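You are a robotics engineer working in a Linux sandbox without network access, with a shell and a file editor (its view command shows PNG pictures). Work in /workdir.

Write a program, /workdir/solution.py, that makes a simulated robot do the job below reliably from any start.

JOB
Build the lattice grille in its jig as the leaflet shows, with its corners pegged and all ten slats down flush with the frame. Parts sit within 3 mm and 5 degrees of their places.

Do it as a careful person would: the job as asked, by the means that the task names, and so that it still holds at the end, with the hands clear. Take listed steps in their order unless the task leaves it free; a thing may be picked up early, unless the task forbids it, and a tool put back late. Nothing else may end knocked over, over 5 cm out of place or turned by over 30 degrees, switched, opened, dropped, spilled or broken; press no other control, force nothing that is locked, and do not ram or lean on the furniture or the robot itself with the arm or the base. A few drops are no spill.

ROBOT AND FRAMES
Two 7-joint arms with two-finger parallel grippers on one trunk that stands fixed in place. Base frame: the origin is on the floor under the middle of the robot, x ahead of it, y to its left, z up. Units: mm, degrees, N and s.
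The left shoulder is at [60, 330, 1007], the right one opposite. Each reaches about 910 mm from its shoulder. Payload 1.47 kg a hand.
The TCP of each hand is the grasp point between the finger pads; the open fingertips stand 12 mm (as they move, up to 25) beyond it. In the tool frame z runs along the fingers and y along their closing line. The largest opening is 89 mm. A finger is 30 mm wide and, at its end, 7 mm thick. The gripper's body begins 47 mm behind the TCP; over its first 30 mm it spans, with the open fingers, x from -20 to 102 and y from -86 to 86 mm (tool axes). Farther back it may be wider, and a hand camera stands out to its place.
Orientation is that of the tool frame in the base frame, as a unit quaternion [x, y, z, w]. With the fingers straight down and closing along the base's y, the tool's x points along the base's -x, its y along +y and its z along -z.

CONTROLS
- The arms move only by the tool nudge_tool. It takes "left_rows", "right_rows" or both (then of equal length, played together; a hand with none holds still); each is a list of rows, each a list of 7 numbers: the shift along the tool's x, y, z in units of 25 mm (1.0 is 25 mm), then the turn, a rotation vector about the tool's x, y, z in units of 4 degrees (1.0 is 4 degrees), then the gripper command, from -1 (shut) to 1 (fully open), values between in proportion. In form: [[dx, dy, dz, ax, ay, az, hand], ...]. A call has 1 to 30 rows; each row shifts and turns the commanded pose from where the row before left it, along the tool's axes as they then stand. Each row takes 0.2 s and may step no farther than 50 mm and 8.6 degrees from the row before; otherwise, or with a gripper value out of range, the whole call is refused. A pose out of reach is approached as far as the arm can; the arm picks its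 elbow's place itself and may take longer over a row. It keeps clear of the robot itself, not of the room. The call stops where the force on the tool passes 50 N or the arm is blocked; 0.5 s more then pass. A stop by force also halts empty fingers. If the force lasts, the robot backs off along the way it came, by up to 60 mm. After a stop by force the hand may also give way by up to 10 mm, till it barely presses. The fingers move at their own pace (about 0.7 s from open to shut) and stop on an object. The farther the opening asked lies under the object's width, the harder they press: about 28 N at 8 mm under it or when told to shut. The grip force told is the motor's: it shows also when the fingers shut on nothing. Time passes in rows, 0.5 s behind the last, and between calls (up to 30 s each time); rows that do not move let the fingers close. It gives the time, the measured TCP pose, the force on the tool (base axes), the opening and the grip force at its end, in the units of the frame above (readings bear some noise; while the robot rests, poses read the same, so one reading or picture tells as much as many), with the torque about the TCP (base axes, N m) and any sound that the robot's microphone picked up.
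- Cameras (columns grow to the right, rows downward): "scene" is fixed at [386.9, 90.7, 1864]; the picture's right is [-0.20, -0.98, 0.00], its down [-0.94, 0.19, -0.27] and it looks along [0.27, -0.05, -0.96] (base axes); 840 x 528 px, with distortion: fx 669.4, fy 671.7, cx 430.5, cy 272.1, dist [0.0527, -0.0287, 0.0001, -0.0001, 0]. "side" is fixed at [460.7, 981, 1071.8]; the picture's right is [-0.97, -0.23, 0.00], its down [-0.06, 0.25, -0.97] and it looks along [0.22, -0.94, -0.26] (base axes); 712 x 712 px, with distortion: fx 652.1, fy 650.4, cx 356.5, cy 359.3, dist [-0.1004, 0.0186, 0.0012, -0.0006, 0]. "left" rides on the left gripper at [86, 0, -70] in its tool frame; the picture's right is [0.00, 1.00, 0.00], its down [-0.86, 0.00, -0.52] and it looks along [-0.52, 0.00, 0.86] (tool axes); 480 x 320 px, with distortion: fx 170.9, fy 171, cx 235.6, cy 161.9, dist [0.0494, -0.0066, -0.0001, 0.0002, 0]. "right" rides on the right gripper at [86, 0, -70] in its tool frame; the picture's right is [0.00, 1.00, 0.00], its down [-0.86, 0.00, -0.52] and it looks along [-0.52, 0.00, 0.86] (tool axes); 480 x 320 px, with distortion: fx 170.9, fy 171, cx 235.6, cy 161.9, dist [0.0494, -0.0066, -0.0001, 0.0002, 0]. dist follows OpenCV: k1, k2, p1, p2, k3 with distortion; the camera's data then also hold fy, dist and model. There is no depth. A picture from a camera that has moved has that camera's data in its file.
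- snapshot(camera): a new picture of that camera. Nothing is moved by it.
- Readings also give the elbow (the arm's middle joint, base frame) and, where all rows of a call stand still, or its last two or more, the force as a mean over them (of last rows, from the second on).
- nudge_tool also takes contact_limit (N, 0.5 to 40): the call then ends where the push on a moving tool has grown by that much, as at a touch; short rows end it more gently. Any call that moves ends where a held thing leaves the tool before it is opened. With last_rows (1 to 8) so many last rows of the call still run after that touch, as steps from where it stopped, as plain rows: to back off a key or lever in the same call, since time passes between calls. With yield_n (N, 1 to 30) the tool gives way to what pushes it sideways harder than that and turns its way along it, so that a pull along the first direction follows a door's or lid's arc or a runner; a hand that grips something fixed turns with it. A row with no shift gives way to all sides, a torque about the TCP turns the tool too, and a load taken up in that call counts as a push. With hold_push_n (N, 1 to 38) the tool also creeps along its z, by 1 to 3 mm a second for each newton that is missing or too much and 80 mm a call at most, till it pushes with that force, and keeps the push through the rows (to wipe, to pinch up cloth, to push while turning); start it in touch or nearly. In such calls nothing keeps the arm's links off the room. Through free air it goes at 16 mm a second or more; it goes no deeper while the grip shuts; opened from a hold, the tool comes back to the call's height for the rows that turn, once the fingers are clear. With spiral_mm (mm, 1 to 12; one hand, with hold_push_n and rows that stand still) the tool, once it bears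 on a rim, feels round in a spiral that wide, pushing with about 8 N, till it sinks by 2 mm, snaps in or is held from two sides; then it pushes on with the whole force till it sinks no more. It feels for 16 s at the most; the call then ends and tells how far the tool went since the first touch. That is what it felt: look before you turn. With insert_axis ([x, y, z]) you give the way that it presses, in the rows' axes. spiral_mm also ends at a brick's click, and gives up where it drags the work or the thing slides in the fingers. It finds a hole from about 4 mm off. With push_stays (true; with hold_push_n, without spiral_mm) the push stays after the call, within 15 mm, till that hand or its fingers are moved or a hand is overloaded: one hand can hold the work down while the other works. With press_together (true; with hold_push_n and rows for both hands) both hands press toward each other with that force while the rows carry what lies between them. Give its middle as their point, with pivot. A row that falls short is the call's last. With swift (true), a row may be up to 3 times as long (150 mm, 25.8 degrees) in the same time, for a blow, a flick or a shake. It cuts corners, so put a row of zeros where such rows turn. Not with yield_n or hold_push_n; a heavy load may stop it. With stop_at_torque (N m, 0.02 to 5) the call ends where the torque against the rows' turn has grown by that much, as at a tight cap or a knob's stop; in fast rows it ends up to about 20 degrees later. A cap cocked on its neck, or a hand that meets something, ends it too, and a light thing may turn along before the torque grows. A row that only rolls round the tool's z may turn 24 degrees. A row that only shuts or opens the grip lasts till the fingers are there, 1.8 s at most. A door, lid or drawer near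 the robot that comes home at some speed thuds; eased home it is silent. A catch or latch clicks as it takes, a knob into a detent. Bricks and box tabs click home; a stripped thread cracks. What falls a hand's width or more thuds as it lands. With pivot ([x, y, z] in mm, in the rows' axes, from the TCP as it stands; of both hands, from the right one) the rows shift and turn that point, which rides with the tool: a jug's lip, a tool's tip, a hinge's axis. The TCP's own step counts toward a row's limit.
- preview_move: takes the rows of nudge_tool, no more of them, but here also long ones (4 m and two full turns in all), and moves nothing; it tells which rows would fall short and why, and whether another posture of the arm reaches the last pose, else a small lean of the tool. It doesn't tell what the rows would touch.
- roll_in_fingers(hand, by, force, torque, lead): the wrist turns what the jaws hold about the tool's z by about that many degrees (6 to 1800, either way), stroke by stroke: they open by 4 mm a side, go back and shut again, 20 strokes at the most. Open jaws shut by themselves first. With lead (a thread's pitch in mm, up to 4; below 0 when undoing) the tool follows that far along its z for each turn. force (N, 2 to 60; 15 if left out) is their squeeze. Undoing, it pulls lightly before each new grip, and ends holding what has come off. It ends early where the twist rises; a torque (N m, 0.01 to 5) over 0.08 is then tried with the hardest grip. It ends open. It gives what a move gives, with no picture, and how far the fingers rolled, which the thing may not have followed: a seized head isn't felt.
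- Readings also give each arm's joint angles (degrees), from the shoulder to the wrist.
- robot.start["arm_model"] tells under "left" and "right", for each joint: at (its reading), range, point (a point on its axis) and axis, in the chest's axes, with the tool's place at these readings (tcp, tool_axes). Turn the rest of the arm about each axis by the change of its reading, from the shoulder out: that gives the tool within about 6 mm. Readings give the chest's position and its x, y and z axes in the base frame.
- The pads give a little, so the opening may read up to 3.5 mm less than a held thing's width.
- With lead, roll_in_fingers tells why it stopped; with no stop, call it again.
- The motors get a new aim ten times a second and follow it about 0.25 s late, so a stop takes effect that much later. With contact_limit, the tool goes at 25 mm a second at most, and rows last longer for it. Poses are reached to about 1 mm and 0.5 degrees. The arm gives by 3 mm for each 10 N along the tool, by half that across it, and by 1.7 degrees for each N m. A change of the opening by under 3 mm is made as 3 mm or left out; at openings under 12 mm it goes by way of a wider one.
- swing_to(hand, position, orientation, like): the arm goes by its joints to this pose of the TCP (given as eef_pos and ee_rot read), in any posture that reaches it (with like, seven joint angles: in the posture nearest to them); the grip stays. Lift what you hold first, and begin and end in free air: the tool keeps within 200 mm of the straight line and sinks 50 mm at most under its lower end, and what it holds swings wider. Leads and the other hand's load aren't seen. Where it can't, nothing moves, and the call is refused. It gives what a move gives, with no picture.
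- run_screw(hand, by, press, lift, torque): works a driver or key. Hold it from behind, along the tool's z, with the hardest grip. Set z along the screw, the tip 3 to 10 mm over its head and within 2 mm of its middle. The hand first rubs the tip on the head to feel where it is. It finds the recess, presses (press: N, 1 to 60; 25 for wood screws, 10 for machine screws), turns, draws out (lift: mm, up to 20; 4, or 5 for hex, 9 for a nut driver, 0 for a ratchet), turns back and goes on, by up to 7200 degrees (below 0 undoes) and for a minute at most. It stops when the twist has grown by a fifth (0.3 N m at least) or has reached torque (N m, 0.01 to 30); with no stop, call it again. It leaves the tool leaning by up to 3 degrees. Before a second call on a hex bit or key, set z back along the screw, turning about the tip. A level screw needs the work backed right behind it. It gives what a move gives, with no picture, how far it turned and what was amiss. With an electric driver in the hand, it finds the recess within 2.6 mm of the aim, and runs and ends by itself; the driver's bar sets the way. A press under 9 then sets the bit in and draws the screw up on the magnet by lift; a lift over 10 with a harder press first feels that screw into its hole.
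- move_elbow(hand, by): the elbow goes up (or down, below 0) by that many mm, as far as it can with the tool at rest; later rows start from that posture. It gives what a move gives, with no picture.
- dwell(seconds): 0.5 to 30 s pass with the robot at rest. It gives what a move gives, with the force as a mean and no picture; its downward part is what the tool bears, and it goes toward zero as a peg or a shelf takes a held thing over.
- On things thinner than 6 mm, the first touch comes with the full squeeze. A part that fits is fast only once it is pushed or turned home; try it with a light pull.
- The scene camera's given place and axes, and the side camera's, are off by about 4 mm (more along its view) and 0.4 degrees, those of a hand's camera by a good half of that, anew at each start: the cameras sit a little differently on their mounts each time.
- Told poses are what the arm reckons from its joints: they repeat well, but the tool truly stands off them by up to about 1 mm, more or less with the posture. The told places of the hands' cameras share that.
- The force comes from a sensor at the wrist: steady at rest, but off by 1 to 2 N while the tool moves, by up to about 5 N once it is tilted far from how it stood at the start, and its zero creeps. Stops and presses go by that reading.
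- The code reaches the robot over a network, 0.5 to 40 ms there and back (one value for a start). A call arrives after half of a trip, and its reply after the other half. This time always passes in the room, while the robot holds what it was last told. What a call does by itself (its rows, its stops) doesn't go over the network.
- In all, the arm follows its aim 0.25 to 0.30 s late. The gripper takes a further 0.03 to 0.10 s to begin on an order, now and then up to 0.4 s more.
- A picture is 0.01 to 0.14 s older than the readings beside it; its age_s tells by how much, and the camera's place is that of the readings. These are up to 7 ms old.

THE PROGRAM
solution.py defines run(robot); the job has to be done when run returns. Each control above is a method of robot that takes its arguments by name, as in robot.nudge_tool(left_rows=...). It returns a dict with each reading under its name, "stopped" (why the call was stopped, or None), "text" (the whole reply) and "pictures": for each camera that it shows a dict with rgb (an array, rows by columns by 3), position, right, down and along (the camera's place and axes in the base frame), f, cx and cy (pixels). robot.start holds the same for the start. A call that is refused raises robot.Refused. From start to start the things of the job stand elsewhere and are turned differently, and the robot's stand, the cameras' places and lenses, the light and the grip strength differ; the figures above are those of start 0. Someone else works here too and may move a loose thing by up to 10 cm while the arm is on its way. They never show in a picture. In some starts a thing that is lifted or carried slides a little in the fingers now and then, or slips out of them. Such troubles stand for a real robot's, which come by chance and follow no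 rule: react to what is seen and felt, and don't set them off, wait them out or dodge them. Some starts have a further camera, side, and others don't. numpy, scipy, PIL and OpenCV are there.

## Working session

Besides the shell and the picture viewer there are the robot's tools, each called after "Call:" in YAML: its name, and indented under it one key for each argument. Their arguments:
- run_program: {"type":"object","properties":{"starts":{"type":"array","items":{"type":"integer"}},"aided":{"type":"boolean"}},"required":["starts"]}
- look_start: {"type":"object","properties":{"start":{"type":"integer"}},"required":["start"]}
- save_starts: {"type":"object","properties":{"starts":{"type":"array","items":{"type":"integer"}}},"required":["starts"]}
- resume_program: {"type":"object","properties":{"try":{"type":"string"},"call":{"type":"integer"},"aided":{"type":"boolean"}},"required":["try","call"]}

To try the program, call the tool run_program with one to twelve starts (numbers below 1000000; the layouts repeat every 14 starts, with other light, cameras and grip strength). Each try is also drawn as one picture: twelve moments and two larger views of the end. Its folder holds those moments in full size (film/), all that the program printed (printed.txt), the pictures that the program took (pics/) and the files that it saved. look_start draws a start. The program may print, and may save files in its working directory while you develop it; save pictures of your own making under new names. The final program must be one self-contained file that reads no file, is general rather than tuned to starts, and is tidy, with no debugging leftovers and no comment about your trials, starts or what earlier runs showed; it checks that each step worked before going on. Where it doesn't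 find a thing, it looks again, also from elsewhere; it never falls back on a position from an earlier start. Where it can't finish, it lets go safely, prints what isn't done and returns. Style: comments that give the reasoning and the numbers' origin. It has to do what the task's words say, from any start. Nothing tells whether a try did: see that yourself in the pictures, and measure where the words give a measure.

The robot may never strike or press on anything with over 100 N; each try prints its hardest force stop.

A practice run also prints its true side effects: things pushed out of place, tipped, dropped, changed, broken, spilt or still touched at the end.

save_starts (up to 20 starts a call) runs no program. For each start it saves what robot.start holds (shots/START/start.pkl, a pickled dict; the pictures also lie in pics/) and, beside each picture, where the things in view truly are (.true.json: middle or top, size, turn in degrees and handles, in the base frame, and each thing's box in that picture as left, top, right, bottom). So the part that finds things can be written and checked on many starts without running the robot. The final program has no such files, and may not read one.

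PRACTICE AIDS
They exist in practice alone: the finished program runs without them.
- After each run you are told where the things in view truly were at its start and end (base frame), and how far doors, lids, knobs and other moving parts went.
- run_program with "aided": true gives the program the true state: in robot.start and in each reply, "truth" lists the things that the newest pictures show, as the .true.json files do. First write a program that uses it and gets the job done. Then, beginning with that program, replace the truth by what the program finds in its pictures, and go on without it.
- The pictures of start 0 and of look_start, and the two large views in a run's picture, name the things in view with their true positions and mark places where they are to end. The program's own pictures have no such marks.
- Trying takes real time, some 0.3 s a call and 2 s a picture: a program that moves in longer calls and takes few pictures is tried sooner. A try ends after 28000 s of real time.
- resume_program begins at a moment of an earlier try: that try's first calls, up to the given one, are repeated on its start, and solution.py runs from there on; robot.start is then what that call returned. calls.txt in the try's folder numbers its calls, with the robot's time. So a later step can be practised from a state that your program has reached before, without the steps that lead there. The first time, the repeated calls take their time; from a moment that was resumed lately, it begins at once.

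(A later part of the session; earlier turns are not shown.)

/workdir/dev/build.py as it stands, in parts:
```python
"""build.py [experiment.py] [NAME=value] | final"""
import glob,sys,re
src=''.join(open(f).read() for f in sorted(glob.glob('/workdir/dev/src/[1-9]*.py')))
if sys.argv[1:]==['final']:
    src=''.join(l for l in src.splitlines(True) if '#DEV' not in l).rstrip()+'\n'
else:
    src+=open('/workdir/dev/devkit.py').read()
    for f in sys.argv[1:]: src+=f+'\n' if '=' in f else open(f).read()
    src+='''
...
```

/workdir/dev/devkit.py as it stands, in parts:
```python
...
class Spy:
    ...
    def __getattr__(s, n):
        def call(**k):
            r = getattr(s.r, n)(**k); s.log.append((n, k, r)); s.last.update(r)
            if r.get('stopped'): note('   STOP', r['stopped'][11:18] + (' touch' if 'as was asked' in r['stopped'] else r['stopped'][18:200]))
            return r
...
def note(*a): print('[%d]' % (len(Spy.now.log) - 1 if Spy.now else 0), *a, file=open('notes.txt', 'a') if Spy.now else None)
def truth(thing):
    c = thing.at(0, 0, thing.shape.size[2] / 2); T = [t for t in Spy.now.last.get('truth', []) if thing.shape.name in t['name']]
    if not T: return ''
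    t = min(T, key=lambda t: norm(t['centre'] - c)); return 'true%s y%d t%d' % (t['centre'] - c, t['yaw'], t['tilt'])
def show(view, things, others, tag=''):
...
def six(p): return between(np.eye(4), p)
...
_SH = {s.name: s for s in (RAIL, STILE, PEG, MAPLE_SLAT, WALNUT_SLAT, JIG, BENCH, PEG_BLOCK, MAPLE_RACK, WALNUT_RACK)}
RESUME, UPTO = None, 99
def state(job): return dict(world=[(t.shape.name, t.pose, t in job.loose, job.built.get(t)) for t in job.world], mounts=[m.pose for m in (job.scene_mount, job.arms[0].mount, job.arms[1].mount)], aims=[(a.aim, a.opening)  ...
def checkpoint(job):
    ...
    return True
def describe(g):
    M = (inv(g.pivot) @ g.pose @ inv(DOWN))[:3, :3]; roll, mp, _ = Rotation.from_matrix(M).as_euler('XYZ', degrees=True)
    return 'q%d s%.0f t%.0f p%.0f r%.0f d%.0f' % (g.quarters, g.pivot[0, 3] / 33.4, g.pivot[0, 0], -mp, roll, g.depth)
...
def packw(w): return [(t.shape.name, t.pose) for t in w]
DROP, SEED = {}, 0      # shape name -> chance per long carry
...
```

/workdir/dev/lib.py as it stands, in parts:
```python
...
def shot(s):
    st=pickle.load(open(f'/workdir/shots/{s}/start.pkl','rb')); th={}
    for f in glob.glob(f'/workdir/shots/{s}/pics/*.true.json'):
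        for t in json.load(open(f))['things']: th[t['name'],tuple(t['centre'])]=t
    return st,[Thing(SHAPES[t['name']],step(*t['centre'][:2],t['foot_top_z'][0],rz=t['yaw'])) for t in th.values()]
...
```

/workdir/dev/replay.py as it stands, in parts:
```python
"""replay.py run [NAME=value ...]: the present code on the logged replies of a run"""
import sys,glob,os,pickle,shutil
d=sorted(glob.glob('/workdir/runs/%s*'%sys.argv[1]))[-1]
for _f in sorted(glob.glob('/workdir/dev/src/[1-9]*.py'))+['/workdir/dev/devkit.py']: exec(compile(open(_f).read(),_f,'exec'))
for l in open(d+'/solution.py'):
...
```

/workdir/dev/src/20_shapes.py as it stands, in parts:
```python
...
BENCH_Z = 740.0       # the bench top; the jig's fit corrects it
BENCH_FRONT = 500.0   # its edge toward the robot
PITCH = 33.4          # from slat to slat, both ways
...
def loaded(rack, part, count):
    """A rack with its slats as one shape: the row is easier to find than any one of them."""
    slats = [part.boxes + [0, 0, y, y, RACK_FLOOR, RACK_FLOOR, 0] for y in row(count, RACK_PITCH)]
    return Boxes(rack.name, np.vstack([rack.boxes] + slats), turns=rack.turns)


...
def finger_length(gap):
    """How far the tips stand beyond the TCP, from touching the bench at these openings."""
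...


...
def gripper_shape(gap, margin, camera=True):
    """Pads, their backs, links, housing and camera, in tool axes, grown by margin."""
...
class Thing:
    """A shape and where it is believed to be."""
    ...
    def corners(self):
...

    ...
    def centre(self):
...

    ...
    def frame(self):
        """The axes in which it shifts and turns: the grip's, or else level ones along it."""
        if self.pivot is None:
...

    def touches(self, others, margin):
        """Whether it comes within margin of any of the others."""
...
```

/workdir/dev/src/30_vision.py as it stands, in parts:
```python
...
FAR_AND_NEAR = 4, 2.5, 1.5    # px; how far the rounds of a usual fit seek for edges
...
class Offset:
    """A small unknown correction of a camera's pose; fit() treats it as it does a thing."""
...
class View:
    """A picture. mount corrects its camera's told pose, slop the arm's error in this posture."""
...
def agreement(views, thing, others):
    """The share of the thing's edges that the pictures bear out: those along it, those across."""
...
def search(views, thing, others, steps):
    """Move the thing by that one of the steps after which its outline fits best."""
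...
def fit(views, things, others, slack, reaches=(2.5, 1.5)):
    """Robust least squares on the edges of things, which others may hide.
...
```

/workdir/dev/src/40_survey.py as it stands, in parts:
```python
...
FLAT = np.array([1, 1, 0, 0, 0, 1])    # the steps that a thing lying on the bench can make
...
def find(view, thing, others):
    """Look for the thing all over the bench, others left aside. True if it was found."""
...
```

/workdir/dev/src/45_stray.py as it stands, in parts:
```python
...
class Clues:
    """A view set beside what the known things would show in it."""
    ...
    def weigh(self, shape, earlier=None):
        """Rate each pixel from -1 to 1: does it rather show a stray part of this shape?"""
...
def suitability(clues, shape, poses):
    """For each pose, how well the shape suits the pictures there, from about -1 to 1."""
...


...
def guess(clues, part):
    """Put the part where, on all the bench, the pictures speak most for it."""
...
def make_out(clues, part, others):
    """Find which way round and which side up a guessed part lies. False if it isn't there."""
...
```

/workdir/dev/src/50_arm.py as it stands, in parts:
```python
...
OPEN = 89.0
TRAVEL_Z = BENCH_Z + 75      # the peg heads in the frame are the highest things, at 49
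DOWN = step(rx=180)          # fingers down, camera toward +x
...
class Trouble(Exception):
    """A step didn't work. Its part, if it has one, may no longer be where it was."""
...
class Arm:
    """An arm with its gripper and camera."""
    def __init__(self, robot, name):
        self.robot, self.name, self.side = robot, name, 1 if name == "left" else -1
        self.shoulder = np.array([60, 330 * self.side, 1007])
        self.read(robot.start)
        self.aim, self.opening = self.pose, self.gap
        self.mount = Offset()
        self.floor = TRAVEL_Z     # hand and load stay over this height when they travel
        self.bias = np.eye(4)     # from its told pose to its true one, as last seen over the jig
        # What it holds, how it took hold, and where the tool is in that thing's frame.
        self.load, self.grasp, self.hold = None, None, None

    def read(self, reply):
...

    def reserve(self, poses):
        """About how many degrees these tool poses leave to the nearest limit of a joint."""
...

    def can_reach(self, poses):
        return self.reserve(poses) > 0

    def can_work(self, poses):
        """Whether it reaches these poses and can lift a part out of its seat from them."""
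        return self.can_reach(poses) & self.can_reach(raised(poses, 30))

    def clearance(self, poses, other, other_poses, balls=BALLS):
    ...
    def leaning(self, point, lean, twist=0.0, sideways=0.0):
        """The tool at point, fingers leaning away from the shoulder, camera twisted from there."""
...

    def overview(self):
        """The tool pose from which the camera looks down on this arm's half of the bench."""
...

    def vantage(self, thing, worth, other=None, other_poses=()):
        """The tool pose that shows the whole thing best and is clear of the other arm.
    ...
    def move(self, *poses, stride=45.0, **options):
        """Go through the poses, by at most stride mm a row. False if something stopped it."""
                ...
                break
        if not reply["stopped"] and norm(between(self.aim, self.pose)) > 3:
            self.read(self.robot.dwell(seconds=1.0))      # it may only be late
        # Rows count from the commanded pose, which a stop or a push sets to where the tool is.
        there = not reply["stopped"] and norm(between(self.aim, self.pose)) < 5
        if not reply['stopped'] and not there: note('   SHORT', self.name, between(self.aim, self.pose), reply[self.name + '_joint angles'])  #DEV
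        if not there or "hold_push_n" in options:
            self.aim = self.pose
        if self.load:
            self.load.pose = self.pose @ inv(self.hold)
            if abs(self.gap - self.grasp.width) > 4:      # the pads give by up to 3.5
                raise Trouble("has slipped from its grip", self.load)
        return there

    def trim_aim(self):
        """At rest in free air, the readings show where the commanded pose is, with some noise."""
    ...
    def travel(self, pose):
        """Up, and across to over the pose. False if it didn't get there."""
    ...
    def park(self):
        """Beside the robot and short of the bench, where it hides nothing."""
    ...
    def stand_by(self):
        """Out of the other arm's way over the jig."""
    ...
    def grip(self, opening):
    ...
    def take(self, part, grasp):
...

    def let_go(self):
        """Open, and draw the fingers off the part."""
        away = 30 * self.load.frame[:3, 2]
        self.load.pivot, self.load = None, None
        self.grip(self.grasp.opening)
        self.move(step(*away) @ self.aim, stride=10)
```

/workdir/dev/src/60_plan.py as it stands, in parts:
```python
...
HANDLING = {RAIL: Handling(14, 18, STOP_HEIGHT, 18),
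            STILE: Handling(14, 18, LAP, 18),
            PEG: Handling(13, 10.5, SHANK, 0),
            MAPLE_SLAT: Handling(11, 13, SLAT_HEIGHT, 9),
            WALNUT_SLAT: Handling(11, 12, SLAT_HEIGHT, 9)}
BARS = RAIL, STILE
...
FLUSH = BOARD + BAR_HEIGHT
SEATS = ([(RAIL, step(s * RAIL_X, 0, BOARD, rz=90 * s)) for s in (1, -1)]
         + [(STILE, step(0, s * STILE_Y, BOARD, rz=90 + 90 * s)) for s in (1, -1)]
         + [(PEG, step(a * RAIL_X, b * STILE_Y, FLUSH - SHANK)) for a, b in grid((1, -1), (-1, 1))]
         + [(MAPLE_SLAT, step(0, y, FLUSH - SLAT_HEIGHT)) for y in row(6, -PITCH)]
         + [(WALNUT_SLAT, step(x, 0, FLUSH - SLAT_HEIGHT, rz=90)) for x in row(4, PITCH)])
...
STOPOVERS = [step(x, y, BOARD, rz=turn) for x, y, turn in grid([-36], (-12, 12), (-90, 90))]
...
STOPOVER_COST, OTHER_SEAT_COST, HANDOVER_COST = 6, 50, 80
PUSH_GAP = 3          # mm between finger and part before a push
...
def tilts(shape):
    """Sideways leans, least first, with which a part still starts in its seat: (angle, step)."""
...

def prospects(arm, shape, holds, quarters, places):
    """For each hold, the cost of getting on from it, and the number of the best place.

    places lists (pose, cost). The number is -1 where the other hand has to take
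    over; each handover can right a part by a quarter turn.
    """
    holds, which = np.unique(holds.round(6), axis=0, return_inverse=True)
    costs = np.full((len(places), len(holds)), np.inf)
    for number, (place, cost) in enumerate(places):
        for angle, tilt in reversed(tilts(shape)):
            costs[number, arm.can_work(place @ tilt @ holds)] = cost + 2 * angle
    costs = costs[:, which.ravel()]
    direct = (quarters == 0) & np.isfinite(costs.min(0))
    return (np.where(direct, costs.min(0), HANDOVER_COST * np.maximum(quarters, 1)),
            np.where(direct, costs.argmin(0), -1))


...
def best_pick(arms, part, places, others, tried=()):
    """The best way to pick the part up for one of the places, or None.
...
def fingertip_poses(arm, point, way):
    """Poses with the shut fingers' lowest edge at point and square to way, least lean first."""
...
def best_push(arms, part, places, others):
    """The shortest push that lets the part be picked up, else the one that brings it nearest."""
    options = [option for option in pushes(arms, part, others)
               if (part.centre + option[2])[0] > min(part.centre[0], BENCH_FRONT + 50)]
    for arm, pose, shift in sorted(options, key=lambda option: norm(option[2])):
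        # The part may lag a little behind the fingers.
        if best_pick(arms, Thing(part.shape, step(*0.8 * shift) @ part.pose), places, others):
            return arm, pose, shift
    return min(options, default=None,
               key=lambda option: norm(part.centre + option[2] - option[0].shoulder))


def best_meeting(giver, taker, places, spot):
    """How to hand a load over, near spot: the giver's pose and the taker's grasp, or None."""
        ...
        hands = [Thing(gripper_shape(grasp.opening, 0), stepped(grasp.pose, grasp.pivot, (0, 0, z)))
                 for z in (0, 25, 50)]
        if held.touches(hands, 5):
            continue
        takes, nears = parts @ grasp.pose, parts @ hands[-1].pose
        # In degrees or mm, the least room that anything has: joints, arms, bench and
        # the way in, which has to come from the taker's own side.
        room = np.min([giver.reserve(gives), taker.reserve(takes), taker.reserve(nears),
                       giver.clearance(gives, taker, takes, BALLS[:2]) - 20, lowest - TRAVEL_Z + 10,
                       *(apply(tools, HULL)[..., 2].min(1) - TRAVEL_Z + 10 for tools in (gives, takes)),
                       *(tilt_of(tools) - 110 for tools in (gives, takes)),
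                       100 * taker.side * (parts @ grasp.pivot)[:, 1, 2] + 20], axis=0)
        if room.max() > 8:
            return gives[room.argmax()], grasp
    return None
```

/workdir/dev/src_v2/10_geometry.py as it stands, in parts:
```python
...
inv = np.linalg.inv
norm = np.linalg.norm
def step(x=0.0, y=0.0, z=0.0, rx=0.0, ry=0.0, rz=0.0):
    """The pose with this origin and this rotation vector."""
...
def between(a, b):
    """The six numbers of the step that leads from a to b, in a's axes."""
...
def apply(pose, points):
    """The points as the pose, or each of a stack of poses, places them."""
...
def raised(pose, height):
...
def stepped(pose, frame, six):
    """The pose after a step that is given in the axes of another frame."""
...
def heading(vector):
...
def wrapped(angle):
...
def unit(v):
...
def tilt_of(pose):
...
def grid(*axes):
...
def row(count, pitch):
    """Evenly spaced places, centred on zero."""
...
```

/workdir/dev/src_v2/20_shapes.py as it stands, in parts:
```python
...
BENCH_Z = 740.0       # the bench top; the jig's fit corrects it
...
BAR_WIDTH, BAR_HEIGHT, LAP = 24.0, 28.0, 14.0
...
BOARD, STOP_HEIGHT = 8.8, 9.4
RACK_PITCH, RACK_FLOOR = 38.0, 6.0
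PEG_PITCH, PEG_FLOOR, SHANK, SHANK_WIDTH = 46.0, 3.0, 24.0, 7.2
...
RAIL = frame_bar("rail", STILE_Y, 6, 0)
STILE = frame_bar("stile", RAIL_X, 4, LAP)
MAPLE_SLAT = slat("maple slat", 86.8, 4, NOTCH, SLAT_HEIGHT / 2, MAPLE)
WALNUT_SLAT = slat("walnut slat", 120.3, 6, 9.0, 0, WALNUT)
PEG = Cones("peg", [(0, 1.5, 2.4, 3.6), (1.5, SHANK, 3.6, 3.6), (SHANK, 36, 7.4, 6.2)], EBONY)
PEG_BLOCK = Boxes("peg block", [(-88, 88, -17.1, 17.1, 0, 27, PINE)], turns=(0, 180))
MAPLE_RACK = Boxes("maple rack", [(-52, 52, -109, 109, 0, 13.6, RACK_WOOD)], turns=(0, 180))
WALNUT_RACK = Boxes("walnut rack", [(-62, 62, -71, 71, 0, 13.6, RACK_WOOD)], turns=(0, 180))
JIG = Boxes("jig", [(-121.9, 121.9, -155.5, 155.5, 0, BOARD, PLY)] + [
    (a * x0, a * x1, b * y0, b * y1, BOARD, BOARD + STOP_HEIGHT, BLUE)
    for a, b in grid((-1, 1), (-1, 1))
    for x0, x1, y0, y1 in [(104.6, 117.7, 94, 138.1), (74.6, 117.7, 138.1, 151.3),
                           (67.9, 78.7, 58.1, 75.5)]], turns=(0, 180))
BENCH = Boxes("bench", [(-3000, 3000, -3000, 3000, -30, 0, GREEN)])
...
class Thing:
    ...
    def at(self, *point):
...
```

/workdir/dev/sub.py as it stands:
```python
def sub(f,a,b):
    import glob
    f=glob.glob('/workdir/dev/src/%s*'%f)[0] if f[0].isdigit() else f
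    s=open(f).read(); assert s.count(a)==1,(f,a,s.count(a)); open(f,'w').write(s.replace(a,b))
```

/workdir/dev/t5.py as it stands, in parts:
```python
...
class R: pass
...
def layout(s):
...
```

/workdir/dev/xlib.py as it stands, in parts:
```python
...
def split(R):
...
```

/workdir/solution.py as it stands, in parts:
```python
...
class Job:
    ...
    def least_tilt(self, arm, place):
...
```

```bash
cd /workdir/dev; cat > src/70_job.py <<'EOF'


# ---------------------------------------------------------------------------
# Knowing where everything is
# ---------------------------------------------------------------------------

SLOP = np.array([0.7, 0.7, 0.7, 0.15, 0.15, 0.15])   # a told camera pose against the true one


class Workplace:
    """The robot, and what its cameras have shown of the things on the bench."""

    def __init__(self, robot):
        self.robot = robot
        self.arms = [Arm(robot, "left"), Arm(robot, "right")]
        self.scene_mount = Offset()
        self.first_sight = None       # the Clues of the bench before anything was touched
        self.bench, self.jig = Thing(BENCH, step(z=BENCH_Z)), Thing(JIG, step(z=BENCH_Z))
        self.world = [self.bench, self.jig]      # everything whose place is known
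        self.lost = []        # parts whose place isn't
        self.built = {}       # parts in their seats, each with the pose that the leaflet gives it

    def besides(self, thing):
        return [other for other in self.world if other is not thing]

    def loose(self):
        return [part for part in self.world if part.shape in HANDLING and part not in self.built]

    def other(self, arm):
        return self.arms[arm is self.arms[0]]

    def nearest_arm(self, point):
        return min(self.arms, key=lambda arm: norm(point - arm.shoulder))

    def make_room(self, arm, point):
        """Send the other arm out of this one's way to the point."""
        other = self.other(arm)
        if other.side * point[1] > 150:
            other.park()
        else:
            other.stand_by()

    def keep_over(self, height):
        """Have the arms travel at least so high over the bench, and clear of all known things."""
        top = max(thing.corners()[:, 2].max() for thing in self.world if thing.pivot is None)
        for arm in self.arms:
            arm.floor = max(self.bench.pose[2, 3] + height, top + 20)

    def settle(self):
        """The arms sway by some tenths of a millimetre for a second after a move."""
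        reply = self.robot.dwell(seconds=0.8)
        for arm in self.arms:
            arm.read(reply)

    def look(self, arm=None):
        """A new view by this arm's camera, or else by the scene camera."""
        camera, mount = (arm.name, arm.mount) if arm else ("scene", self.scene_mount)
        view = View(self.robot.snapshot(camera=camera)["pictures"][camera], mount)
        view.screens = [Thing(gripper_shape(round(each.gap), 2, each is not arm), each.pose)
                        for each in self.arms]
        return view

    def look_from(self, arm, pose):
        self.make_room(arm, pose[:3, 3])
        arm.travel(pose)
        self.settle()
        return self.look(arm)

    def look_round(self, thing, turns):
        """Close views of the thing, from these sides of it as far as an arm gets there."""
        arm, views = self.nearest_arm(thing.centre), []
        arm.opening = 60      # takes the fingers out of the picture's middle
        for turn in turns:
            side = (thing.frame @ step(rz=turn))[:3, 0]
            views.append(self.look_from(arm, arm.vantage(thing, lambda way: 1 + 0.6 * way @ side)))
        return views

    def views_of_bench(self):
        """One by one: the scene camera's view with the arms aside, then each hand's from high up."""
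        for arm in self.arms:
            arm.park()
        yield self.look()
        for arm in self.arms:
            yield self.look_from(arm, arm.overview())

    def seek(self, shape, view):
        """The pose of an upright thing of this shape, from this view or else from new ones."""
        thing = Thing(shape, self.bench.pose)
        others = self.besides(self.jig) if shape is JIG else self.world
        if not any(find(each, thing, others)
                   for each in itertools.chain([view], self.views_of_bench())):
            raise Trouble(f"no {shape.name} is in sight")
        return thing.pose

    def jig_as_seen(self, view):
        """The jig's pose by one view, up to 30 mm from where it is believed to be."""
        jig = Thing(JIG, self.jig.pose)
        search([view], jig, [self.bench],
               grid(row(31, 2), row(31, 2), row(3, 3), [0], [0], row(3, 0.8)))
        fit([view], [jig], [self.bench], {jig: [5, 5, 5, 0.3, 0.3, 1]})
        return jig.pose

    def feel_board(self, arm):
        """The height of the jig's board. Pictures can't tell it from a mount's error along z."""
        touch = arm.leaning(self.jig.at(-50, 40 * arm.side, BOARD + finger_length(20)), 0)
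        arm.opening = 20
        arm.travel(touch)
        arm.move(raised(touch, 12), contact_limit=5)
        if arm.move(raised(touch, -8), stride=1.5, contact_limit=3):
            raise Trouble("the jig's board is not at the height of the bench")
        self.settle()
        return arm.pose[2, 3] - finger_length(20)

    def calibrate(self):
        """Find the jig, and with it how the hands' cameras really sit."""
        pose = self.seek(JIG, next(self.views_of_bench()))
        self.jig.pose = pose @ step(rz=180 * (pose[0, 0] < 0))
        slack, views, heights = {self.jig: [20, 20, 0, 0, 0, 2]}, [], []
        for arm in self.arms:
            # A mount's error turns with the hand, while the jig stays: that tells them apart.
            for x, z, lean, twist in ((-70, 150, 0, 125), (-20, 100, 18, 60), (0, 130, 30, 0),
                                      (-20, 90, 12, -60), (-60, 90, 0, -125)):
                pose = arm.leaning(self.jig.at(x, 50 * arm.side, z), lean, twist * arm.side)
                views.append(self.look_from(arm, pose))
                slack[views[-1].slop] = SLOP
            slack[arm.mount] = [3, 3, 3, 0.3, 0.3, 0.3]
            heights.append(self.feel_board(arm))
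        seen, height = self.jig_as_seen(views[0]), np.mean(heights) - BOARD
        self.bench.pose = step(z=height)
        self.jig.pose = step(*seen[:2, 3], height, rz=heading(seen[:, 0]))
        fit(views, [self.jig], self.world, slack, (7, 4, 2.5, 1.5, 1.5))
        note('jig', six(self.jig.pose), [six(a.mount.pose) for a in self.arms], np.array(heights), agreement(views, self.jig, self.world))  #DEV
        if agreement(views, self.jig, self.world).min() < 0.5:
            raise Trouble("the hands' cameras don't agree on where the jig is")

    def survey(self):
        """Find every part. Each thing found is left aside in the search for the next."""
        def add(shape, *poses):
            self.world += [Thing(shape, pose) for pose in poses]

        scene = next(self.views_of_bench())
        # Shift the scene camera until it sees the jig where the hands found it.
        shift = step(*FLAT * between(self.jig_as_seen(scene), self.jig.pose))
        self.scene_mount.pose = (inv(scene.told) @ self.jig.pose @ shift
                                 @ inv(self.jig.pose) @ scene.told)
        fit([scene], [self.jig], self.world, {self.scene_mount: [4, 4, 4, 0.1, 0.1, 0.4]})
        for rack, part, count in (MAPLE_RACK, MAPLE_SLAT, 6), (WALNUT_RACK, WALNUT_SLAT, 4):
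            pose = self.seek(loaded(rack, part, count), scene)
            add(rack, pose)
            add(part, *(pose @ step(0, y, RACK_FLOOR) for y in row(count, RACK_PITCH)))
        for shape in RAIL, RAIL, PEG_BLOCK, STILE, STILE:
            pose = self.seek(shape, scene)
            add(shape, pose)
            if shape is PEG_BLOCK:
                add(PEG, *(pose @ step(x, 0, PEG_FLOOR) for x in row(4, PEG_PITCH)))
        self.first_sight = Clues(scene, self.world)
        note('survey', show(scene, self.world[1:], self.world))  #DEV

    def sight(self, arm, part, spread):
        """Measure a resting part with the hand's camera, up to spread mm from where it was."""
        self.settle()
        arm.trim_aim()
        view, shifts = self.look(arm), np.arange(-spread, spread + 1, 1.5)
        before = part.frame  #DEV
        if part.shape is PEG and tilt_of(part.pose) > 1:
            # It is out of its block, and is told by its colour as in make_out.
            clues = [Clues(view, self.besides(part)).weigh(PEG)]
            poses = np.array([step(x, y) @ part.pose for x, y in grid(shifts / 3, shifts / 3)])
            scores = suitability(clues, PEG, poses)
            part.pose, seen = poses[scores.argmax()], scores.max()
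        else:
            turning = part.shape is not PEG
            search([view], part, self.world,
                   grid(shifts, shifts, [0], [0], [0], row(7, 0.6 * turning)))
            fit([view], [part], self.world, {part: [3, 3, 0.6, 0, 0, 2 * turning]}, (3, 1.5, 1.5))
            seen = agreement([view], part, self.world)[1]
        note('sight', part.shape.name, between(before, part.frame), show(view, [part], self.world), '%.2f' % seen, truth(part))  #DEV
        if seen < 0.3:
            raise Trouble("is not where it was", part)

    def tie(self, views):
        """Fit the views to the jig; they also show if a rail or stile has shifted in it."""
        bars = [part for part in self.built if part.shape in BARS]
        slack = {view.slop: SLOP for view in views} | {bar: [0.2, 0.2, 0, 0, 0, 0.1] for bar in bars}
        fit(views, bars + [self.jig], self.world, slack, FAR_AND_NEAR)
        return views

    def look_with_both(self, arm):
        """The views of this arm and of the other, which also tell where the hands truly are."""
        self.settle()
        arms = arm, self.other(arm)
        views = self.tie([self.look(each) for each in arms])
        for each, view in zip(arms, views):
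            each.bias = view.pose @ inv(view.told @ each.mount.pose)
        return views

    def watch(self, arm, slid=1.0):
        """Measure how the load lies in the fingers. slid scales how far it may have moved there.

        The arm's own camera lies in the pads' plane and shows only what is
        across it. Sliding and pitching show from the side, to the other hand.
        """
        part, views = arm.load, self.look_with_both(arm)
        part.pose = arm.bias @ arm.pose @ inv(arm.hold)
        if part.shape is PEG and part.pose[2, 3] < self.jig.pose[2, 3] + FLUSH + 15:
            return      # its tip can't be told from the dark hole
        before = part.frame  #DEV
        turn = 120 / part.length      # degrees that move its ends by a millimetre
        search(views, part, self.world, grid(row(17, 1.5 * slid), [0], row(11, 1.5 * slid),
                                             [0], row(2 * int(8 / turn) + 1, 1.5 * turn), [0]))
        roll = 0.2 if part.shape not in (PEG, *BARS) and not arm.grasp.quarters else 2 * slid
        fit(views, [part], self.world, {part: [2, 1, 2, roll, 3, 0.5]}, FAR_AND_NEAR)
        note('  held', between(before, part.frame), *[show(v, [part, self.jig, *self.built], self.world) for v in views], agreement(views, part, self.world))  #DEV
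        if agreement(views, part, self.world).mean() < 0.3:
            raise Trouble("can't be made out in the fingers", part)
        arm.hold = inv(part.pose) @ arm.bias @ arm.pose

    def true_seat(self, shape, nominal):
        """The seat as it really lies: its ends go with the rails or stiles that carry them."""
        ends = apply(nominal, [(x, 0, 0) for x in row(2, shape.size[0] - 8)])
        shifts = []
        for end in ends:
            moved = [apply(part.pose @ inv(pose), end) - end for part, pose in self.built.items()
                     if part.shape in BARS and part.shape is not shape
                     and abs(apply(inv(pose), end)[1]) < BAR_WIDTH / 2]
            shifts.append(np.mean(moved or [np.zeros(3)], axis=0))
        turn = wrapped(heading(np.diff(ends + shifts, axis=0)[0]) - heading(nominal[:, 0]))
        return step(*np.mean(shifts, axis=0)[:2]) @ nominal @ step(rz=turn * (shape is not PEG))

    def shows_in_seat(self, views, part, nominal):
        """Measure how far down its seat the part is. False unless both views show it there."""
        part.pose, turn = self.true_seat(part.shape, nominal), 120 / part.length * (part.shape is not PEG)
        search(views, part, self.world, grid([0], [0], range(25), [0], row(25, turn), [0]))
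        fit(views, [part], self.world, {part: [1, 1, 2, 0.1, 1, turn]}, FAR_AND_NEAR)
        miss = offsets(part, nominal)
        note('  placed', between(nominal, part.pose), *[show(v, [part], self.world) for v in views], *[agreement([v], part, self.world) for v in views], truth(part))  #DEV
        return (all(agreement([view], part, self.world).max() > 0.5 for view in views)
                and norm(miss[:, :2], axis=1).max() < 3 and miss[:, 2].min() > -2)

    def lose(self, part):
        self.world.remove(part)
        self.lost.append(part)

    def review(self, scene):
        """What fell may have struck others: give up the loose parts that are out of place."""
        for part in self.loose():
            if part.shape is not PEG:      # too small for this picture, and safe in their block
                copy = Thing(part.shape, part.pose)
                fit([scene], [copy], self.besides(part), {copy: [1, 1, 0, 0, 0, 0.5]})
                if agreement([scene], copy, self.besides(part))[0] < 0.5:
                    self.lose(part)
                    note('review: lost', part.shape.name, part.centre)  #DEV

    def locate(self):
        """Find one of the lost parts again; the longest, as a stile's shape fits into a rail's."""
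        # A fallen bar or slat may stick up like a seesaw on the frame.
        self.keep_over(TRAVEL_HEIGHT + 35 * any(part.shape is not PEG for part in self.lost))
        scene = next(self.views_of_bench())
        self.review(scene)
        part = max(self.lost, key=lambda part: part.length)
        clues = [Clues(scene, self.world).weigh(part.shape, self.first_sight)]
        guess(clues, part)
        # Each closer look either bears the guess out or speaks against it in the next.
        for attempt in range(5):
            views = self.look_round(part, np.array([90, -90, 180]) + 35 * attempt)
            if attempt == 1:
                views = [self.look_from(arm, arm.overview()) for arm in self.arms] + views
            clues += [Clues(view, self.world).weigh(part.shape) for view in views]
            guess(clues, part)
            there = make_out(clues[-3:], part, self.world)
            note('locate', part.shape.name, there, part.centre, 'yaw %.0f tilt %.0f' % (heading(part.axis), tilt_of(part.pose)), part.worth, *[show(c.view, [part], self.world) for c in clues[:1] + clues[-3:]], truth(part))  #DEV
            if there:
                self.lost.remove(part)
                self.world.append(part)
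                return part
        raise Trouble(f"a {part.shape.name} is lost and nowhere in sight")


# ---------------------------------------------------------------------------
# The job
# ---------------------------------------------------------------------------

# Aims to try at a rim, in mm; the joints stick by about the 0.4 mm of play.
TRIES = [(0, 0), (0, 0), (0.6, 0), (-0.6, 0), (0, 0.6), (0, -0.6)]
PROUD = 1.5           # mm that a part may measure over its seat: half of what the job allows
MOST_STEPS = 120      # three times what the grille takes when nothing goes wrong


class Job(Workplace):
    """Building the grille, one step at a time, each chosen by how things stand."""

    def __init__(self, robot):
        super().__init__(robot)
        self.strays = set()   # parts that were found again; they may lie on others
        self.tried = []       # tool poses of the picks since the last part went in

    def pick(self, arm, part, grasp):
        """Close in on the part, looking twice, and lift it."""
        def tool(height):
            return part.pose @ stepped(grasp.pose, grasp.pivot, (0, 0, height))

        self.tried.append(tool(0))
        self.make_room(arm, part.centre)
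        arm.opening = grasp.opening
        arm.travel(tool(50))
        self.sight(arm, part, 12)
        arm.move(tool(grasp.depth + 5), contact_limit=6)
        self.sight(arm, part, 3)
        if not arm.move(tool(grasp.depth + 2), tool(0), stride=4, contact_limit=6):
            if norm(between(arm.pose, tool(0))) > 2.5:
                raise Trouble("has something in the fingers' way", part)
            arm.move(raised(arm.aim, 1))      # the tips are on what the part lies on
        arm.take(part, grasp)
        arm.move(raised(arm.aim, 32), stride=8)

    def hand_over(self, giver, places):
        """Let the other hand take the load, in the air over the near edge of the jig."""
        part, taker = giver.load, self.other(giver)
        meeting = best_meeting(giver, taker, places, self.jig.at(-60, 0, 110))
        if not meeting:
            raise Trouble("can't be handed over as it is held", part)
        pose, grasp = meeting
        note('hand over', giver.name, describe(grasp), six(pose))  #DEV

        def tool(height):
            return inv(taker.bias) @ part.pose @ stepped(grasp.pose, grasp.pivot, (0, 0, height))

        taker.opening = grasp.opening
        taker.stand_by()
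        giver.travel(pose)
        taker.travel(raised(tool(130), 40))
        for height, slid in (50, 1), (grasp.depth + 6, 0.4):
            taker.move(tool(height + 10), tool(height), stride=15)
            self.watch(giver, slid)
            taker.trim_aim()
        taker.move(tool(grasp.depth + 3), tool(0), stride=4, contact_limit=4)
        if norm(between(taker.pose, tool(0))) > 2.5:
            raise Trouble("can't be reached by the other hand", part)
        hold = inv(part.pose) @ taker.bias @ taker.pose
        taker.take(part, grasp)
        giver.let_go(90)
        note('  taken', between(hold, taker.hold))  #DEV
        giver.stand_by()

    def seat(self, arm, nominal):
        """Thread the load into its seat, by sight and touch, and let it go."""
        part, helper, rim = arm.load, self.other(arm), HANDLING[arm.load.shape].rim
        tilt = least_tilt(arm, nominal)
        note('seat', part.shape.name, arm.name, 'tilt', tilt_of(tilt).round())  #DEV

        def tool(height, x=0, y=0):
            place = self.true_seat(part.shape, nominal) @ step(x, y, height)
            return inv(arm.bias) @ place @ tilt @ arm.hold

        helper.stand_by()
        arm.travel(tool(rim))
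        across = tool(rim)[:3, 1]
        helper.travel(helper.vantage(Thing(part.shape, raised(nominal, rim + 10)),
                                     lambda way: abs(way @ across), arm, [arm.aim, tool(0)]))
        self.watch(arm)
        tilt = least_tilt(arm, nominal, spare=-1.5)
        if tilt is None:
            return      # it has moved so far in the fingers that it needs another grip
        arm.trim_aim()
        arm.move(tool(rim + 18), stride=12)
        for x, y in TRIES:
            arm.move(tool(rim + 3), contact_limit=5)
            self.watch(arm, 0.4)
            note('  above', between(self.true_seat(part.shape, nominal), part.pose))  #DEV
            arm.trim_aim()
            arm.move(tool(rim + 3, x, y))
            arm.move(tool(rim - 5, x, y), stride=2, contact_limit=4)
            self.watch(arm, 0.4)
            note('  dipped', between(self.true_seat(part.shape, nominal), part.pose), arm.force)  #DEV
            if offsets(part, nominal)[:, 2].max() < rim - 2:
                break
        else:
            raise Trouble("doesn't go into its seat", part)
        # A tilted part would jam farther down; let go, it rights itself and drops.
        if tilt_of(tilt) < 2.5:
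            lowest = offsets(part, nominal)[:, 2].min()
            arm.move(raised(arm.aim, -lowest), stride=3, contact_limit=4)
        arm.let_go()
        self.press_home(part, nominal, self.look_with_both(arm))

    def press_home(self, part, nominal, views=()):
        """See that the part is down in its seat, and press on it where it stands proud."""
        for force in 12, 25, 38, None:
            if not (views and self.shows_in_seat(views, part, nominal)):
                views = self.tie(self.look_round(Thing(part.shape, nominal), (80, -100)))
                if not self.shows_in_seat(views, part, nominal):
                    raise Trouble("is not in its seat", part)
            heights, views = offsets(part, nominal)[:, 2], ()
            if heights.max() < PROUD:
                part.pose = nominal @ step(*FLAT * between(nominal, part.pose))
                self.built[part], self.tried = nominal, []
                return
            # The more it is cocked, the nearer to its high end.
            x = np.clip(np.diff(heights)[0] / 15, -0.35, 0.35) * part.shape.size[0]
            point = part.at(x, 0, part.shape.size[2])
            arm = self.nearest_arm(point)
            pose = next(fingertip_poses(arm, point, part.frame[:3, 1]), None)
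            if force is None or pose is None:
                raise Trouble("doesn't go down in its seat", part)
            note('press', arm.name, heights, force)  #DEV
            self.make_room(arm, point)
            arm.opening = 0
            arm.travel(pose)
            arm.move(raised(pose, 3), contact_limit=5)
            arm.move(raised(pose, -heights.max() - force / 3), stride=1.5, contact_limit=force)
            arm.move(raised(arm.aim, 30))

    def set_down(self, arm, place):
        """Stand a bar on the jig's board."""
        part, tool = arm.load, place @ least_tilt(arm, place) @ arm.hold
        self.other(arm).stand_by()
        arm.travel(tool)
        arm.move(raised(tool, -2), stride=4, contact_limit=4)
        arm.let_go()
        part.pose = place

    def lay_down(self, arm):
        """Lay a load that isn't held as it should be in the middle of the jig, by touch."""
        part, point = arm.load, self.jig.at(0, 0, BOARD + 10)
        poses = np.array([arm.leaning(point, *angles)
                          for angles in grid(range(0, 51, 5), row(29, 10), row(7, 10))])
        poses = poses[arm.can_work(poses)]
        # Level, and lying as it would in the grille, so that what is built carries it.
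        way = self.jig.pose[:3, int(part.shape in (RAIL, WALNUT_SLAT))]
        turns = poses[:, :3, :3] @ arm.pose[:3, :3].T
        pose = poses[(3 * abs(turns @ part.axis @ way) + turns[:, 2] @ part.frame[:3, 2]).argmax()]
        self.other(arm).stand_by()
        arm.travel(pose)
        arm.move(pose, stride=3, contact_limit=3)
        arm.let_go()

    def push(self, part, places):
        """Nudge a part that is out of reach or hemmed in, with the shut fingers."""
        plan = best_push(self.arms, part, places, self.besides(part))
        if not plan:
            raise Trouble(f"a {part.shape.name} lies where no hand can get at it")
        arm, pose, shift = plan
        note('push', arm.name, shift, 'lean %.0f' % (180 - tilt_of(pose)))  #DEV
        beside = inv(part.pose) @ pose
        self.make_room(arm, part.centre)
        arm.opening = 0
        arm.travel(pose)
        self.sight(arm, part, 12)
        arm.move(raised(part.pose @ beside, 15), contact_limit=6)
        arm.move(part.pose @ beside, stride=3, contact_limit=4)
        arm.move(step(*shift + PUSH_GAP * unit(shift)) @ arm.aim, stride=5, contact_limit=6)
        arm.move(step(*-2 * unit(shift)) @ arm.aim)
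        part.pose = step(*shift) @ part.pose
        self.lose(part)

    def vacancies(self):
        """The seats that are still empty, in the leaflet's order: (shape, pose)."""
        seats = [(shape, self.jig.pose @ seat) for shape, seat in SEATS]
        return [(shape, seat) for shape, seat in seats if not is_among(seat, self.built.values())]

    def places(self, part, seats):
        """Where the part may be put next, with the cost of each place."""
        shape, others = part.shape, self.besides(part)
        places = [(seats[0] @ step(rz=turn), 0) for turn in shape.turns]
        if shape is PEG:
            # Only one arm reaches a far corner; in the other, a peg serves a near one.
            return places + [(seats[-1] @ step(rz=turn), OTHER_SEAT_COST) for turn in shape.turns]
        stops = [Thing(shape, self.jig.pose @ stop) for stop in STOPOVERS if shape in BARS]
        picks = [best_pick(self.arms, stop, places, others) for stop in stops
                 if not Thing(shape, raised(stop.pose, 6)).touches(others, 5)]
        return places + [(pick.part.pose, pick.cost + STOPOVER_COST) for pick in picks if pick]

    def carry_on(self, arm, seats):
        """Take the load to its seat, or a step nearer to it."""
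        places = self.places(arm.load, seats)
        _, [number] = prospects(arm, arm.load.shape, arm.hold[None], arm.grasp.quarters, places)
        if number < 0:
            self.hand_over(arm, places)
        elif is_among(places[number][0], seats):
            self.seat(arm, places[number][0])
        else:
            self.set_down(arm, places[number][0])

    def fetch(self, shape, seats):
        """Get hold of a part for one of the seats."""
        parts = [part for part in self.loose() if part.shape is shape]
        parts = [part for part in parts if part in self.strays] or parts
        picks = [best_pick(self.arms, part, self.places(part, seats), self.besides(part), self.tried)
                 for part in parts]
        for (part, pick), seat, turn in itertools.product(zip(parts, picks), seats, shape.turns):
            # It may have fallen into a seat, or so far into one that it can only go on down.
            miss = abs(between(seat @ step(rz=turn), part.pose))
            if (miss < [3, 3, PROUD if pick else 20, 20, 8, 16]).all():
                return self.press_home(part, seat @ step(rz=turn))
        if any(picks):
            pick = min(filter(None, picks), key=lambda pick: pick.cost)
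            note('pick', pick.arm.name, describe(pick.grasp), pick.cost.round(1))  #DEV
            return self.pick(pick.arm, pick.part, pick.grasp)
        part = min(parts, key=lambda part: part.centre[0])
        return self.push(part, self.places(part, seats))

    def advance(self):
        """Do whatever comes next."""
        if self.lost:
            self.strays.add(self.locate())
            return
        self.keep_over(TRAVEL_HEIGHT)
        shape = self.vacancies()[0][0]
        seats = [seat for kind, seat in self.vacancies() if kind is shape]
        for arm in self.arms:
            if arm.load:
                self.carry_on(arm, seats)
                return
        self.fetch(shape, seats)

    def free_hands(self):
        """Lay down whatever is still held."""
        self.keep_over(TRAVEL_HEIGHT + 35)      # it may hang lower than is known
        for arm in self.arms:
            if arm.load:
                try:
                    self.lay_down(arm)
                except Trouble as trouble:
                    print(f"Setback: {trouble}.")

    def build(self):
        for _ in range(MOST_STEPS):
            if not any(arm.load for arm in self.arms): checkpoint(self)  #DEV
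            if len(self.built) >= UPTO: return  #DEV
            if not self.vacancies():
                return
            try:
                self.advance()
            except Trouble as trouble:
                note('TROUBLE', trouble)  #DEV
                if not trouble.part:
                    raise
                print(f"Setback: {trouble}.")
                self.free_hands()
                self.lose(trouble.part)
        raise Trouble("too much has gone wrong")

    def inspect(self):
        """Look the whole grille over once more: a later part may have lifted an earlier one."""
        views = self.tie([
            self.look_from(arm, arm.leaning(self.jig.at(x, 70 * arm.side, 130), 25))
            for arm, x in zip(self.arms, (-110, 0))])
        for part, nominal in list(self.built.items()):
            self.press_home(part, nominal, views)


def run(robot):
    job = Job(robot)
    try:
        if not restore(job):  #DEV
            job.calibrate()  #DEV
            job.survey()  #DEV
        job.calibrate()  #FINAL
        job.survey()  #FINAL
        job.build()
        job.inspect()
        print("The grille is built: frame pegged, all ten slats flush.")
    except (Trouble, robot.Refused) as trouble:
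        note('GAVE UP', trouble)  #DEV
        missing = collections.Counter(shape.name for shape, _ in job.vacancies())
        print(f"Not finished: {trouble}.")
        for name, count in missing.items():
            print(f"Not built in: {count} x {name}.")
        job.free_hands()
    for arm in job.arms:
        arm.park()
EOF
python - <<'EOF'
from sub import sub
sub('20','BENCH_FRONT = 500.0   # its edge toward the robot','BENCH_FRONT = 530.0   # its front edge is at most this far ahead')
sub('60','BENCH_FRONT + 50','BENCH_FRONT + 40')
sub('50','''TRAVEL_Z = BENCH_Z + 75      # the peg heads in the frame are the highest things, at 49''','''TRAVEL_HEIGHT = 75.0  # over the bench; the peg heads in the frame are the highest things, at 49''')
sub('50','self.floor = TRAVEL_Z  ','self.floor = BENCH_Z + TRAVEL_HEIGHT  ')
s=open('src/60_plan.py').read().replace('lowest - TRAVEL_Z + 10','lowest - giver.floor + 10').replace('.min(1) - TRAVEL_Z + 10','.min(1) - giver.floor + 10'); open('src/60_plan.py','w').write(s)
sub('50','''    def can_reach(self, poses):
        return self.reserve(poses) > 0

    def can_work(self, poses):
        """Whether it reaches these poses and can lift a part out of its seat from them."""
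        return self.can_reach(poses) & self.can_reach(raised(poses, 30))
''','''    def can_reach(self, poses, spare=0.0):
        return self.reserve(poses) > spare

    def can_work(self, poses, spare=0.0):
        """Whether it reaches these poses and can lift a part out of its seat from them."""
        return self.can_reach(poses, spare) & self.can_reach(raised(poses, 30), spare)
''')
sub('50','''        if self.load:
            self.load.pose = self.pose @ inv(self.hold)
            if abs(self.gap - self.grasp.width) > 4:      # the pads give by up to 3.5
                raise Trouble("has slipped from its grip", self.load)
        return there
''','''        if self.load:
            self.load.pose = self.pose @ inv(self.hold)
            if self.gap < 3:      # the thinnest part has 7.2, and the pads give by up to 3.5
                part, self.load, self.load_pivot = self.load, None, None
                raise Trouble("has slipped out of the fingers", part)
        return there
'''.replace('part, self.load, self.load_pivot = self.load, None, None','part, self.load = self.load, None\n                part.pivot = None'))
sub('50','''    def let_go(self):
        """Open, and draw the fingers off the part."""
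        away = 30 * self.load.frame[:3, 2]
        self.load.pivot, self.load = None, None
        self.grip(self.grasp.opening)
        self.move(step(*away) @ self.aim, stride=10)
''','''    def let_go(self, distance=30):
        """Open, and draw the fingers off the part the way they came."""
        away = (self.pose @ inv(self.grasp.hold) @ self.grasp.pivot)[:3, 2]
        self.load.pivot, self.load = None, None
        self.grip(max(self.grasp.opening, self.gap + 10))
        self.move(step(*distance * away) @ self.aim, stride=10)
''')
sub('70','''        giver.let_go(90)
''','''        giver.let_go(90)
        part.pivot = grasp.pivot
''')
sub('60','''def prospects(''','''def least_tilt(arm, place, spare=0.0):
    """The least of the tilts with which the arm can put its load in this place, or None."""
    return next((tilt for _, tilt in tilts(arm.load.shape)
                 if arm.can_work(place @ tilt @ arm.hold, spare)), None)


def offsets(part, seat):
    """How far the two ends of the part are from where the seat would have them."""
    return part.ends() - Thing(part.shape, seat).ends()


def is_among(place, seats):
    return any(norm((place - seat)[:3, 3]) < 1 for seat in seats)


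def prospects(''')
s=open('build.py').read()
s=s.replace("""if '#DEV' not in l).rstrip()+'\\n'""","""if '#DEV' not in l).replace('  #FINAL','').rstrip()+'\\n'""").replace("else:\n    src+=open","else:\n    src=''.join(l for l in src.splitlines(True) if '#FINAL' not in l)\n    src+=open")
open('build.py','w').write(s)
s=open('replay.py').read().replace("exec(compile(open(_f).read(),","exec(compile(''.join('\\n' if '#FINAL' in l else l for l in open(_f)),")
open('replay.py','w').write(s)
s=open('devkit.py').read()
a=s.index('def state(job)'); b=s.index('def describe')
s=s[:a]+'''def state(job): return dict(world=[(t.shape.name, t.pose, t in job.strays, job.built.get(t)) for t in job.world], lost=packw(job.lost), first=job.first_sight and (job.first_sight.tones.astype(np.float16), job.first_sight.far.astype(np.float16)) if not hasattr(job, 'ff') else job.ff, tried=job.tried, mounts=[m.pose for m in (job.scene_mount, job.arms[0].mount, job.arms[1].mount)], aims=[(a.aim, a.opening) for a in job.arms])
def checkpoint(job):
    n = len(Spy.now.log) - 1 + (RESUME[1] if RESUME else 0); _pk.dump(state(job), open('cp%d.pkl' % n, 'wb')); note('== checkpoint', n, 'built', len(job.built))
    if not hasattr(job, 'ff'): job.ff = _os.path.abspath('cp%d.pkl' % n)
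def restore(job, f=None):
    if not RESUME and not f: return False
    d = _pk.load(open(f or '/workdir/runs/%s/cp%d.pkl' % RESUME, 'rb')); job.world = []
    for name, pose, stray, built in d['world']:
        t = Thing(_SH[name], pose); job.world.append(t)
        if stray: job.strays.add(t)
        if built is not None: job.built[t] = built
    job.bench, job.jig = job.world[:2]; job.lost = [Thing(_SH[a], p) for a, p in d['lost']]; job.tried = d['tried']
    first = _pk.load(open(d['first'], 'rb'))['first'] if isinstance(d['first'], str) else d['first']
    job.first_sight = Clues.__new__(Clues); job.first_sight.tones, job.first_sight.far = (a.astype(np.float32) for a in first)
    for m, p in zip((job.scene_mount, job.arms[0].mount, job.arms[1].mount), d['mounts']): m.pose = p
    for a, (p, o) in zip(job.arms, d['aims']): a.aim, a.opening = p, o
    return True
'''+s[b:]
s=s.replace("if r.get('stopped'): note(","if 'thud' in r.get('text', ''): note('   THUD')\n            if r.get('stopped'): note(")
open('devkit.py','w').write(s)
EOF
cat > t9.py <<'EOF'
# offline: the plan for every layout
from t5 import *
import t5
exec(open('devkit.py').read().split('DROP, SEED')[0].split('def describe')[1].join(['def describe','']).split('def packv')[0])
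for s in range(14):
    arms,jig,world,loose=layout(s); st,_=shot(s); r=R(); r.start=st
    job=Job(r); job.world=world; job.bench,job.jig=world[:2]; line='%2d x%d'%(s,jig.pose[0,3]); t0=time.process_time()
    while job.vacancies():
        shape=job.vacancies()[0][0]; seats=[q for k,q in job.vacancies() if k is shape]
        parts=[p for p in job.loose() if p.shape is shape]
        picks=[best_pick(job.arms,p,job.places(p,seats),job.besides(p)) for p in parts]
        if not any(picks):
            p=min(parts,key=lambda p:p.centre[0]); t1=time.process_time(); plan=best_push(job.arms,p,job.places(p,seats),job.besides(p))
            if not plan: line+=' NOPUSH'; break
            line+=' PUSH%s l%d(%.0fs)'%(plan[2][:2].round(),180-tilt_of(plan[1]),time.process_time()-t1); p.pose=step(*plan[2])@p.pose; continue
        k=min(filter(None,picks),key=lambda k:k.cost); pl=job.places(k.part,seats)
        _,[n]=prospects(k.arm,shape,k.grasp.hold[None],k.grasp.quarters,pl)
        if shape in BARS or k.cost>10: line+=' [%s %s %s %.0f]'%(shape.name[0],k.arm.name[0],describe(k.grasp)[3:],k.cost)
        if n<0: line+=' HANDOVER'; n=0
        k.part.pose=pl[n][0]
        if is_among(pl[n][0],seats): job.built[k.part]=pl[n][0]
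        else: line+='>'
    print(line,'%.0fs'%(time.process_time()-t0),flush=True)
EOF
python build.py && OMP_NUM_THREADS=1 python t9.py
```

```text
1892 lines
 0 x734 [r l s0 t1 p5 r-0 d18 41]> [r l s2 t-1 p30 r0 d18 35] [r l s0 t1 p10 r0 d18 0] [s r s0 t-1 p35 r-6 d18 6] PUSH[ 3. 15.] l25(0s) PUSH[ 3. 15.] l25(0s) PUSH[ 3. 15.] l25(0s) PUSH[ 3. 15.] l29(0s) PUSH[ 3. 15.] l30(0s) PUSH[ 3. 15.] l29(0s) PUSH[ 3. 15.] l29(0s) PUSH[ 3. 15.] l35(0s) PUSH[ 3. 15.] l35(0s) PUSH[ 3. 15.] l35(0s) PUSH[ 3. 15.] l39(0s) PUSH[ 3. 15.] l39(0s) NOPUSH 7s
 1 x735 [r l s0 t1 p5 r-0 d18 42]> [r l s1 t-1 p30 r0 d18 35] [r l s0 t1 p10 r0 d18 0] [s r s1 t-1 p30 r-9 d18 9] PUSH[-25.  -0.] l35(0s) [s r s0 t1 p10 r18 d18 9] [w l s-1 t1 p20 r0 d12 19] 3s
 2 x734 [r l s0 t1 p5 r-0 d18 41]> [r l s2 t-1 p30 r0 d18 35] [r l s0 t1 p10 r0 d18 0] [s r s1 t-1 p25 r-12 d18 10] [s r s-2 t1 p40 r18 d18 26]> [s r s0 t1 p10 r0 d18 0] [w l s-1 t1 p15 r-0 d12 20] 2s
 3 x734 [r l s0 t1 p5 r-0 d18 41]> [r l s2 t-1 p25 r-0 d18 34] [r l s0 t1 p10 r0 d18 0] [s r s0 t-1 p35 r-18 d18 12] PUSH[-25.  -0.] l35(0s) [s r s0 t1 p10 r18 d18 9] [w l s-2 t1 p15 r-0 d12 19] 2s
 4 x735 [r l s0 t1 p5 r-0 d18 41]> [r l s2 t-1 p30 r0 d18 35] [r l s0 t1 p10 r0 d18 0] [s r s0 t-1 p40 r-12 d18 9] PUSH[ 1. 15.] l35(0s) PUSH[ 1. 15.] l35(0s) PUSH[ 1. 15.] l35(0s) PUSH[ 1. 15.] l35(0s) PUSH[ 1. 15.] l35(0s) PUSH[ 1. 15.] l35(0s) PUSH[ 1. 15.] l39(0s) PUSH[ 1. 15.] l39(0s) PUSH[ 1. 15.] l39(0s) PUSH[ 1. 15.] l39(0s) NOPUSH 4s
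 5 x734 [r l s0 t1 p5 r-0 d18 41]> [r l s2 t-1 p25 r-0 d18 34] [r l s0 t1 p10 r0 d18 0] [s r s0 t1 p20 r3 d18 8]> [s l s0 t-1 p10 r0 d18 0] PUSH[  3. -15.] l35(0s) PUSH[  3. -15.] l35(0s) PUSH[  3. -15.] l40(0s) PUSH[  3. -15.] l40(0s) PUSH[  3. -15.] l40(0s) PUSH[  3. -15.] l40(0s) PUSH[  3. -15.] l40(0s) PUSH[  3. -15.] l40(0s) NOPUSH 4s
 6 x734 [r l s0 t1 p5 r-0 d18 41]> [r l s2 t-1 p30 r0 d18 35] [r l s0 t1 p10 r0 d18 0] [s r s0 t-1 p35 r-15 d18 10] PUSH[ -3. -50.] l35(0s) PUSH[-25.   1.] l35(0s) [s r s0 t1 p-0 r18 d18 10] [w l s-1 t1 p20 r0 d12 17] 3s
 7 x733 [r l s0 t1 p5 r-0 d18 41]> [r l s2 t-1 p25 r-0 d18 34] [r l s0 t1 p10 r0 d18 0] [s r s0 t-1 p35 r-6 d18 6] [s r s0 t1 p10 r18 d18 9] [w l s-1 t1 p20 r0 d12 17] 2s
 8 x732 [r l s0 t1 p5 r-0 d18 40]> [r l s1 t-1 p35 r0 d18 34] [r l s0 t1 p10 r0 d18 0] [s r s0 t-1 p35 r-12 d18 8] PUSH[-15.   1.] l30(0s) [s r s0 t1 p10 r18 d18 9] [w l s-1 t1 p20 r0 d12 17] 3s
Still running in the background as job /tmp/bash_jobs.1000/0c12c5774bfc (pid 4230).
```

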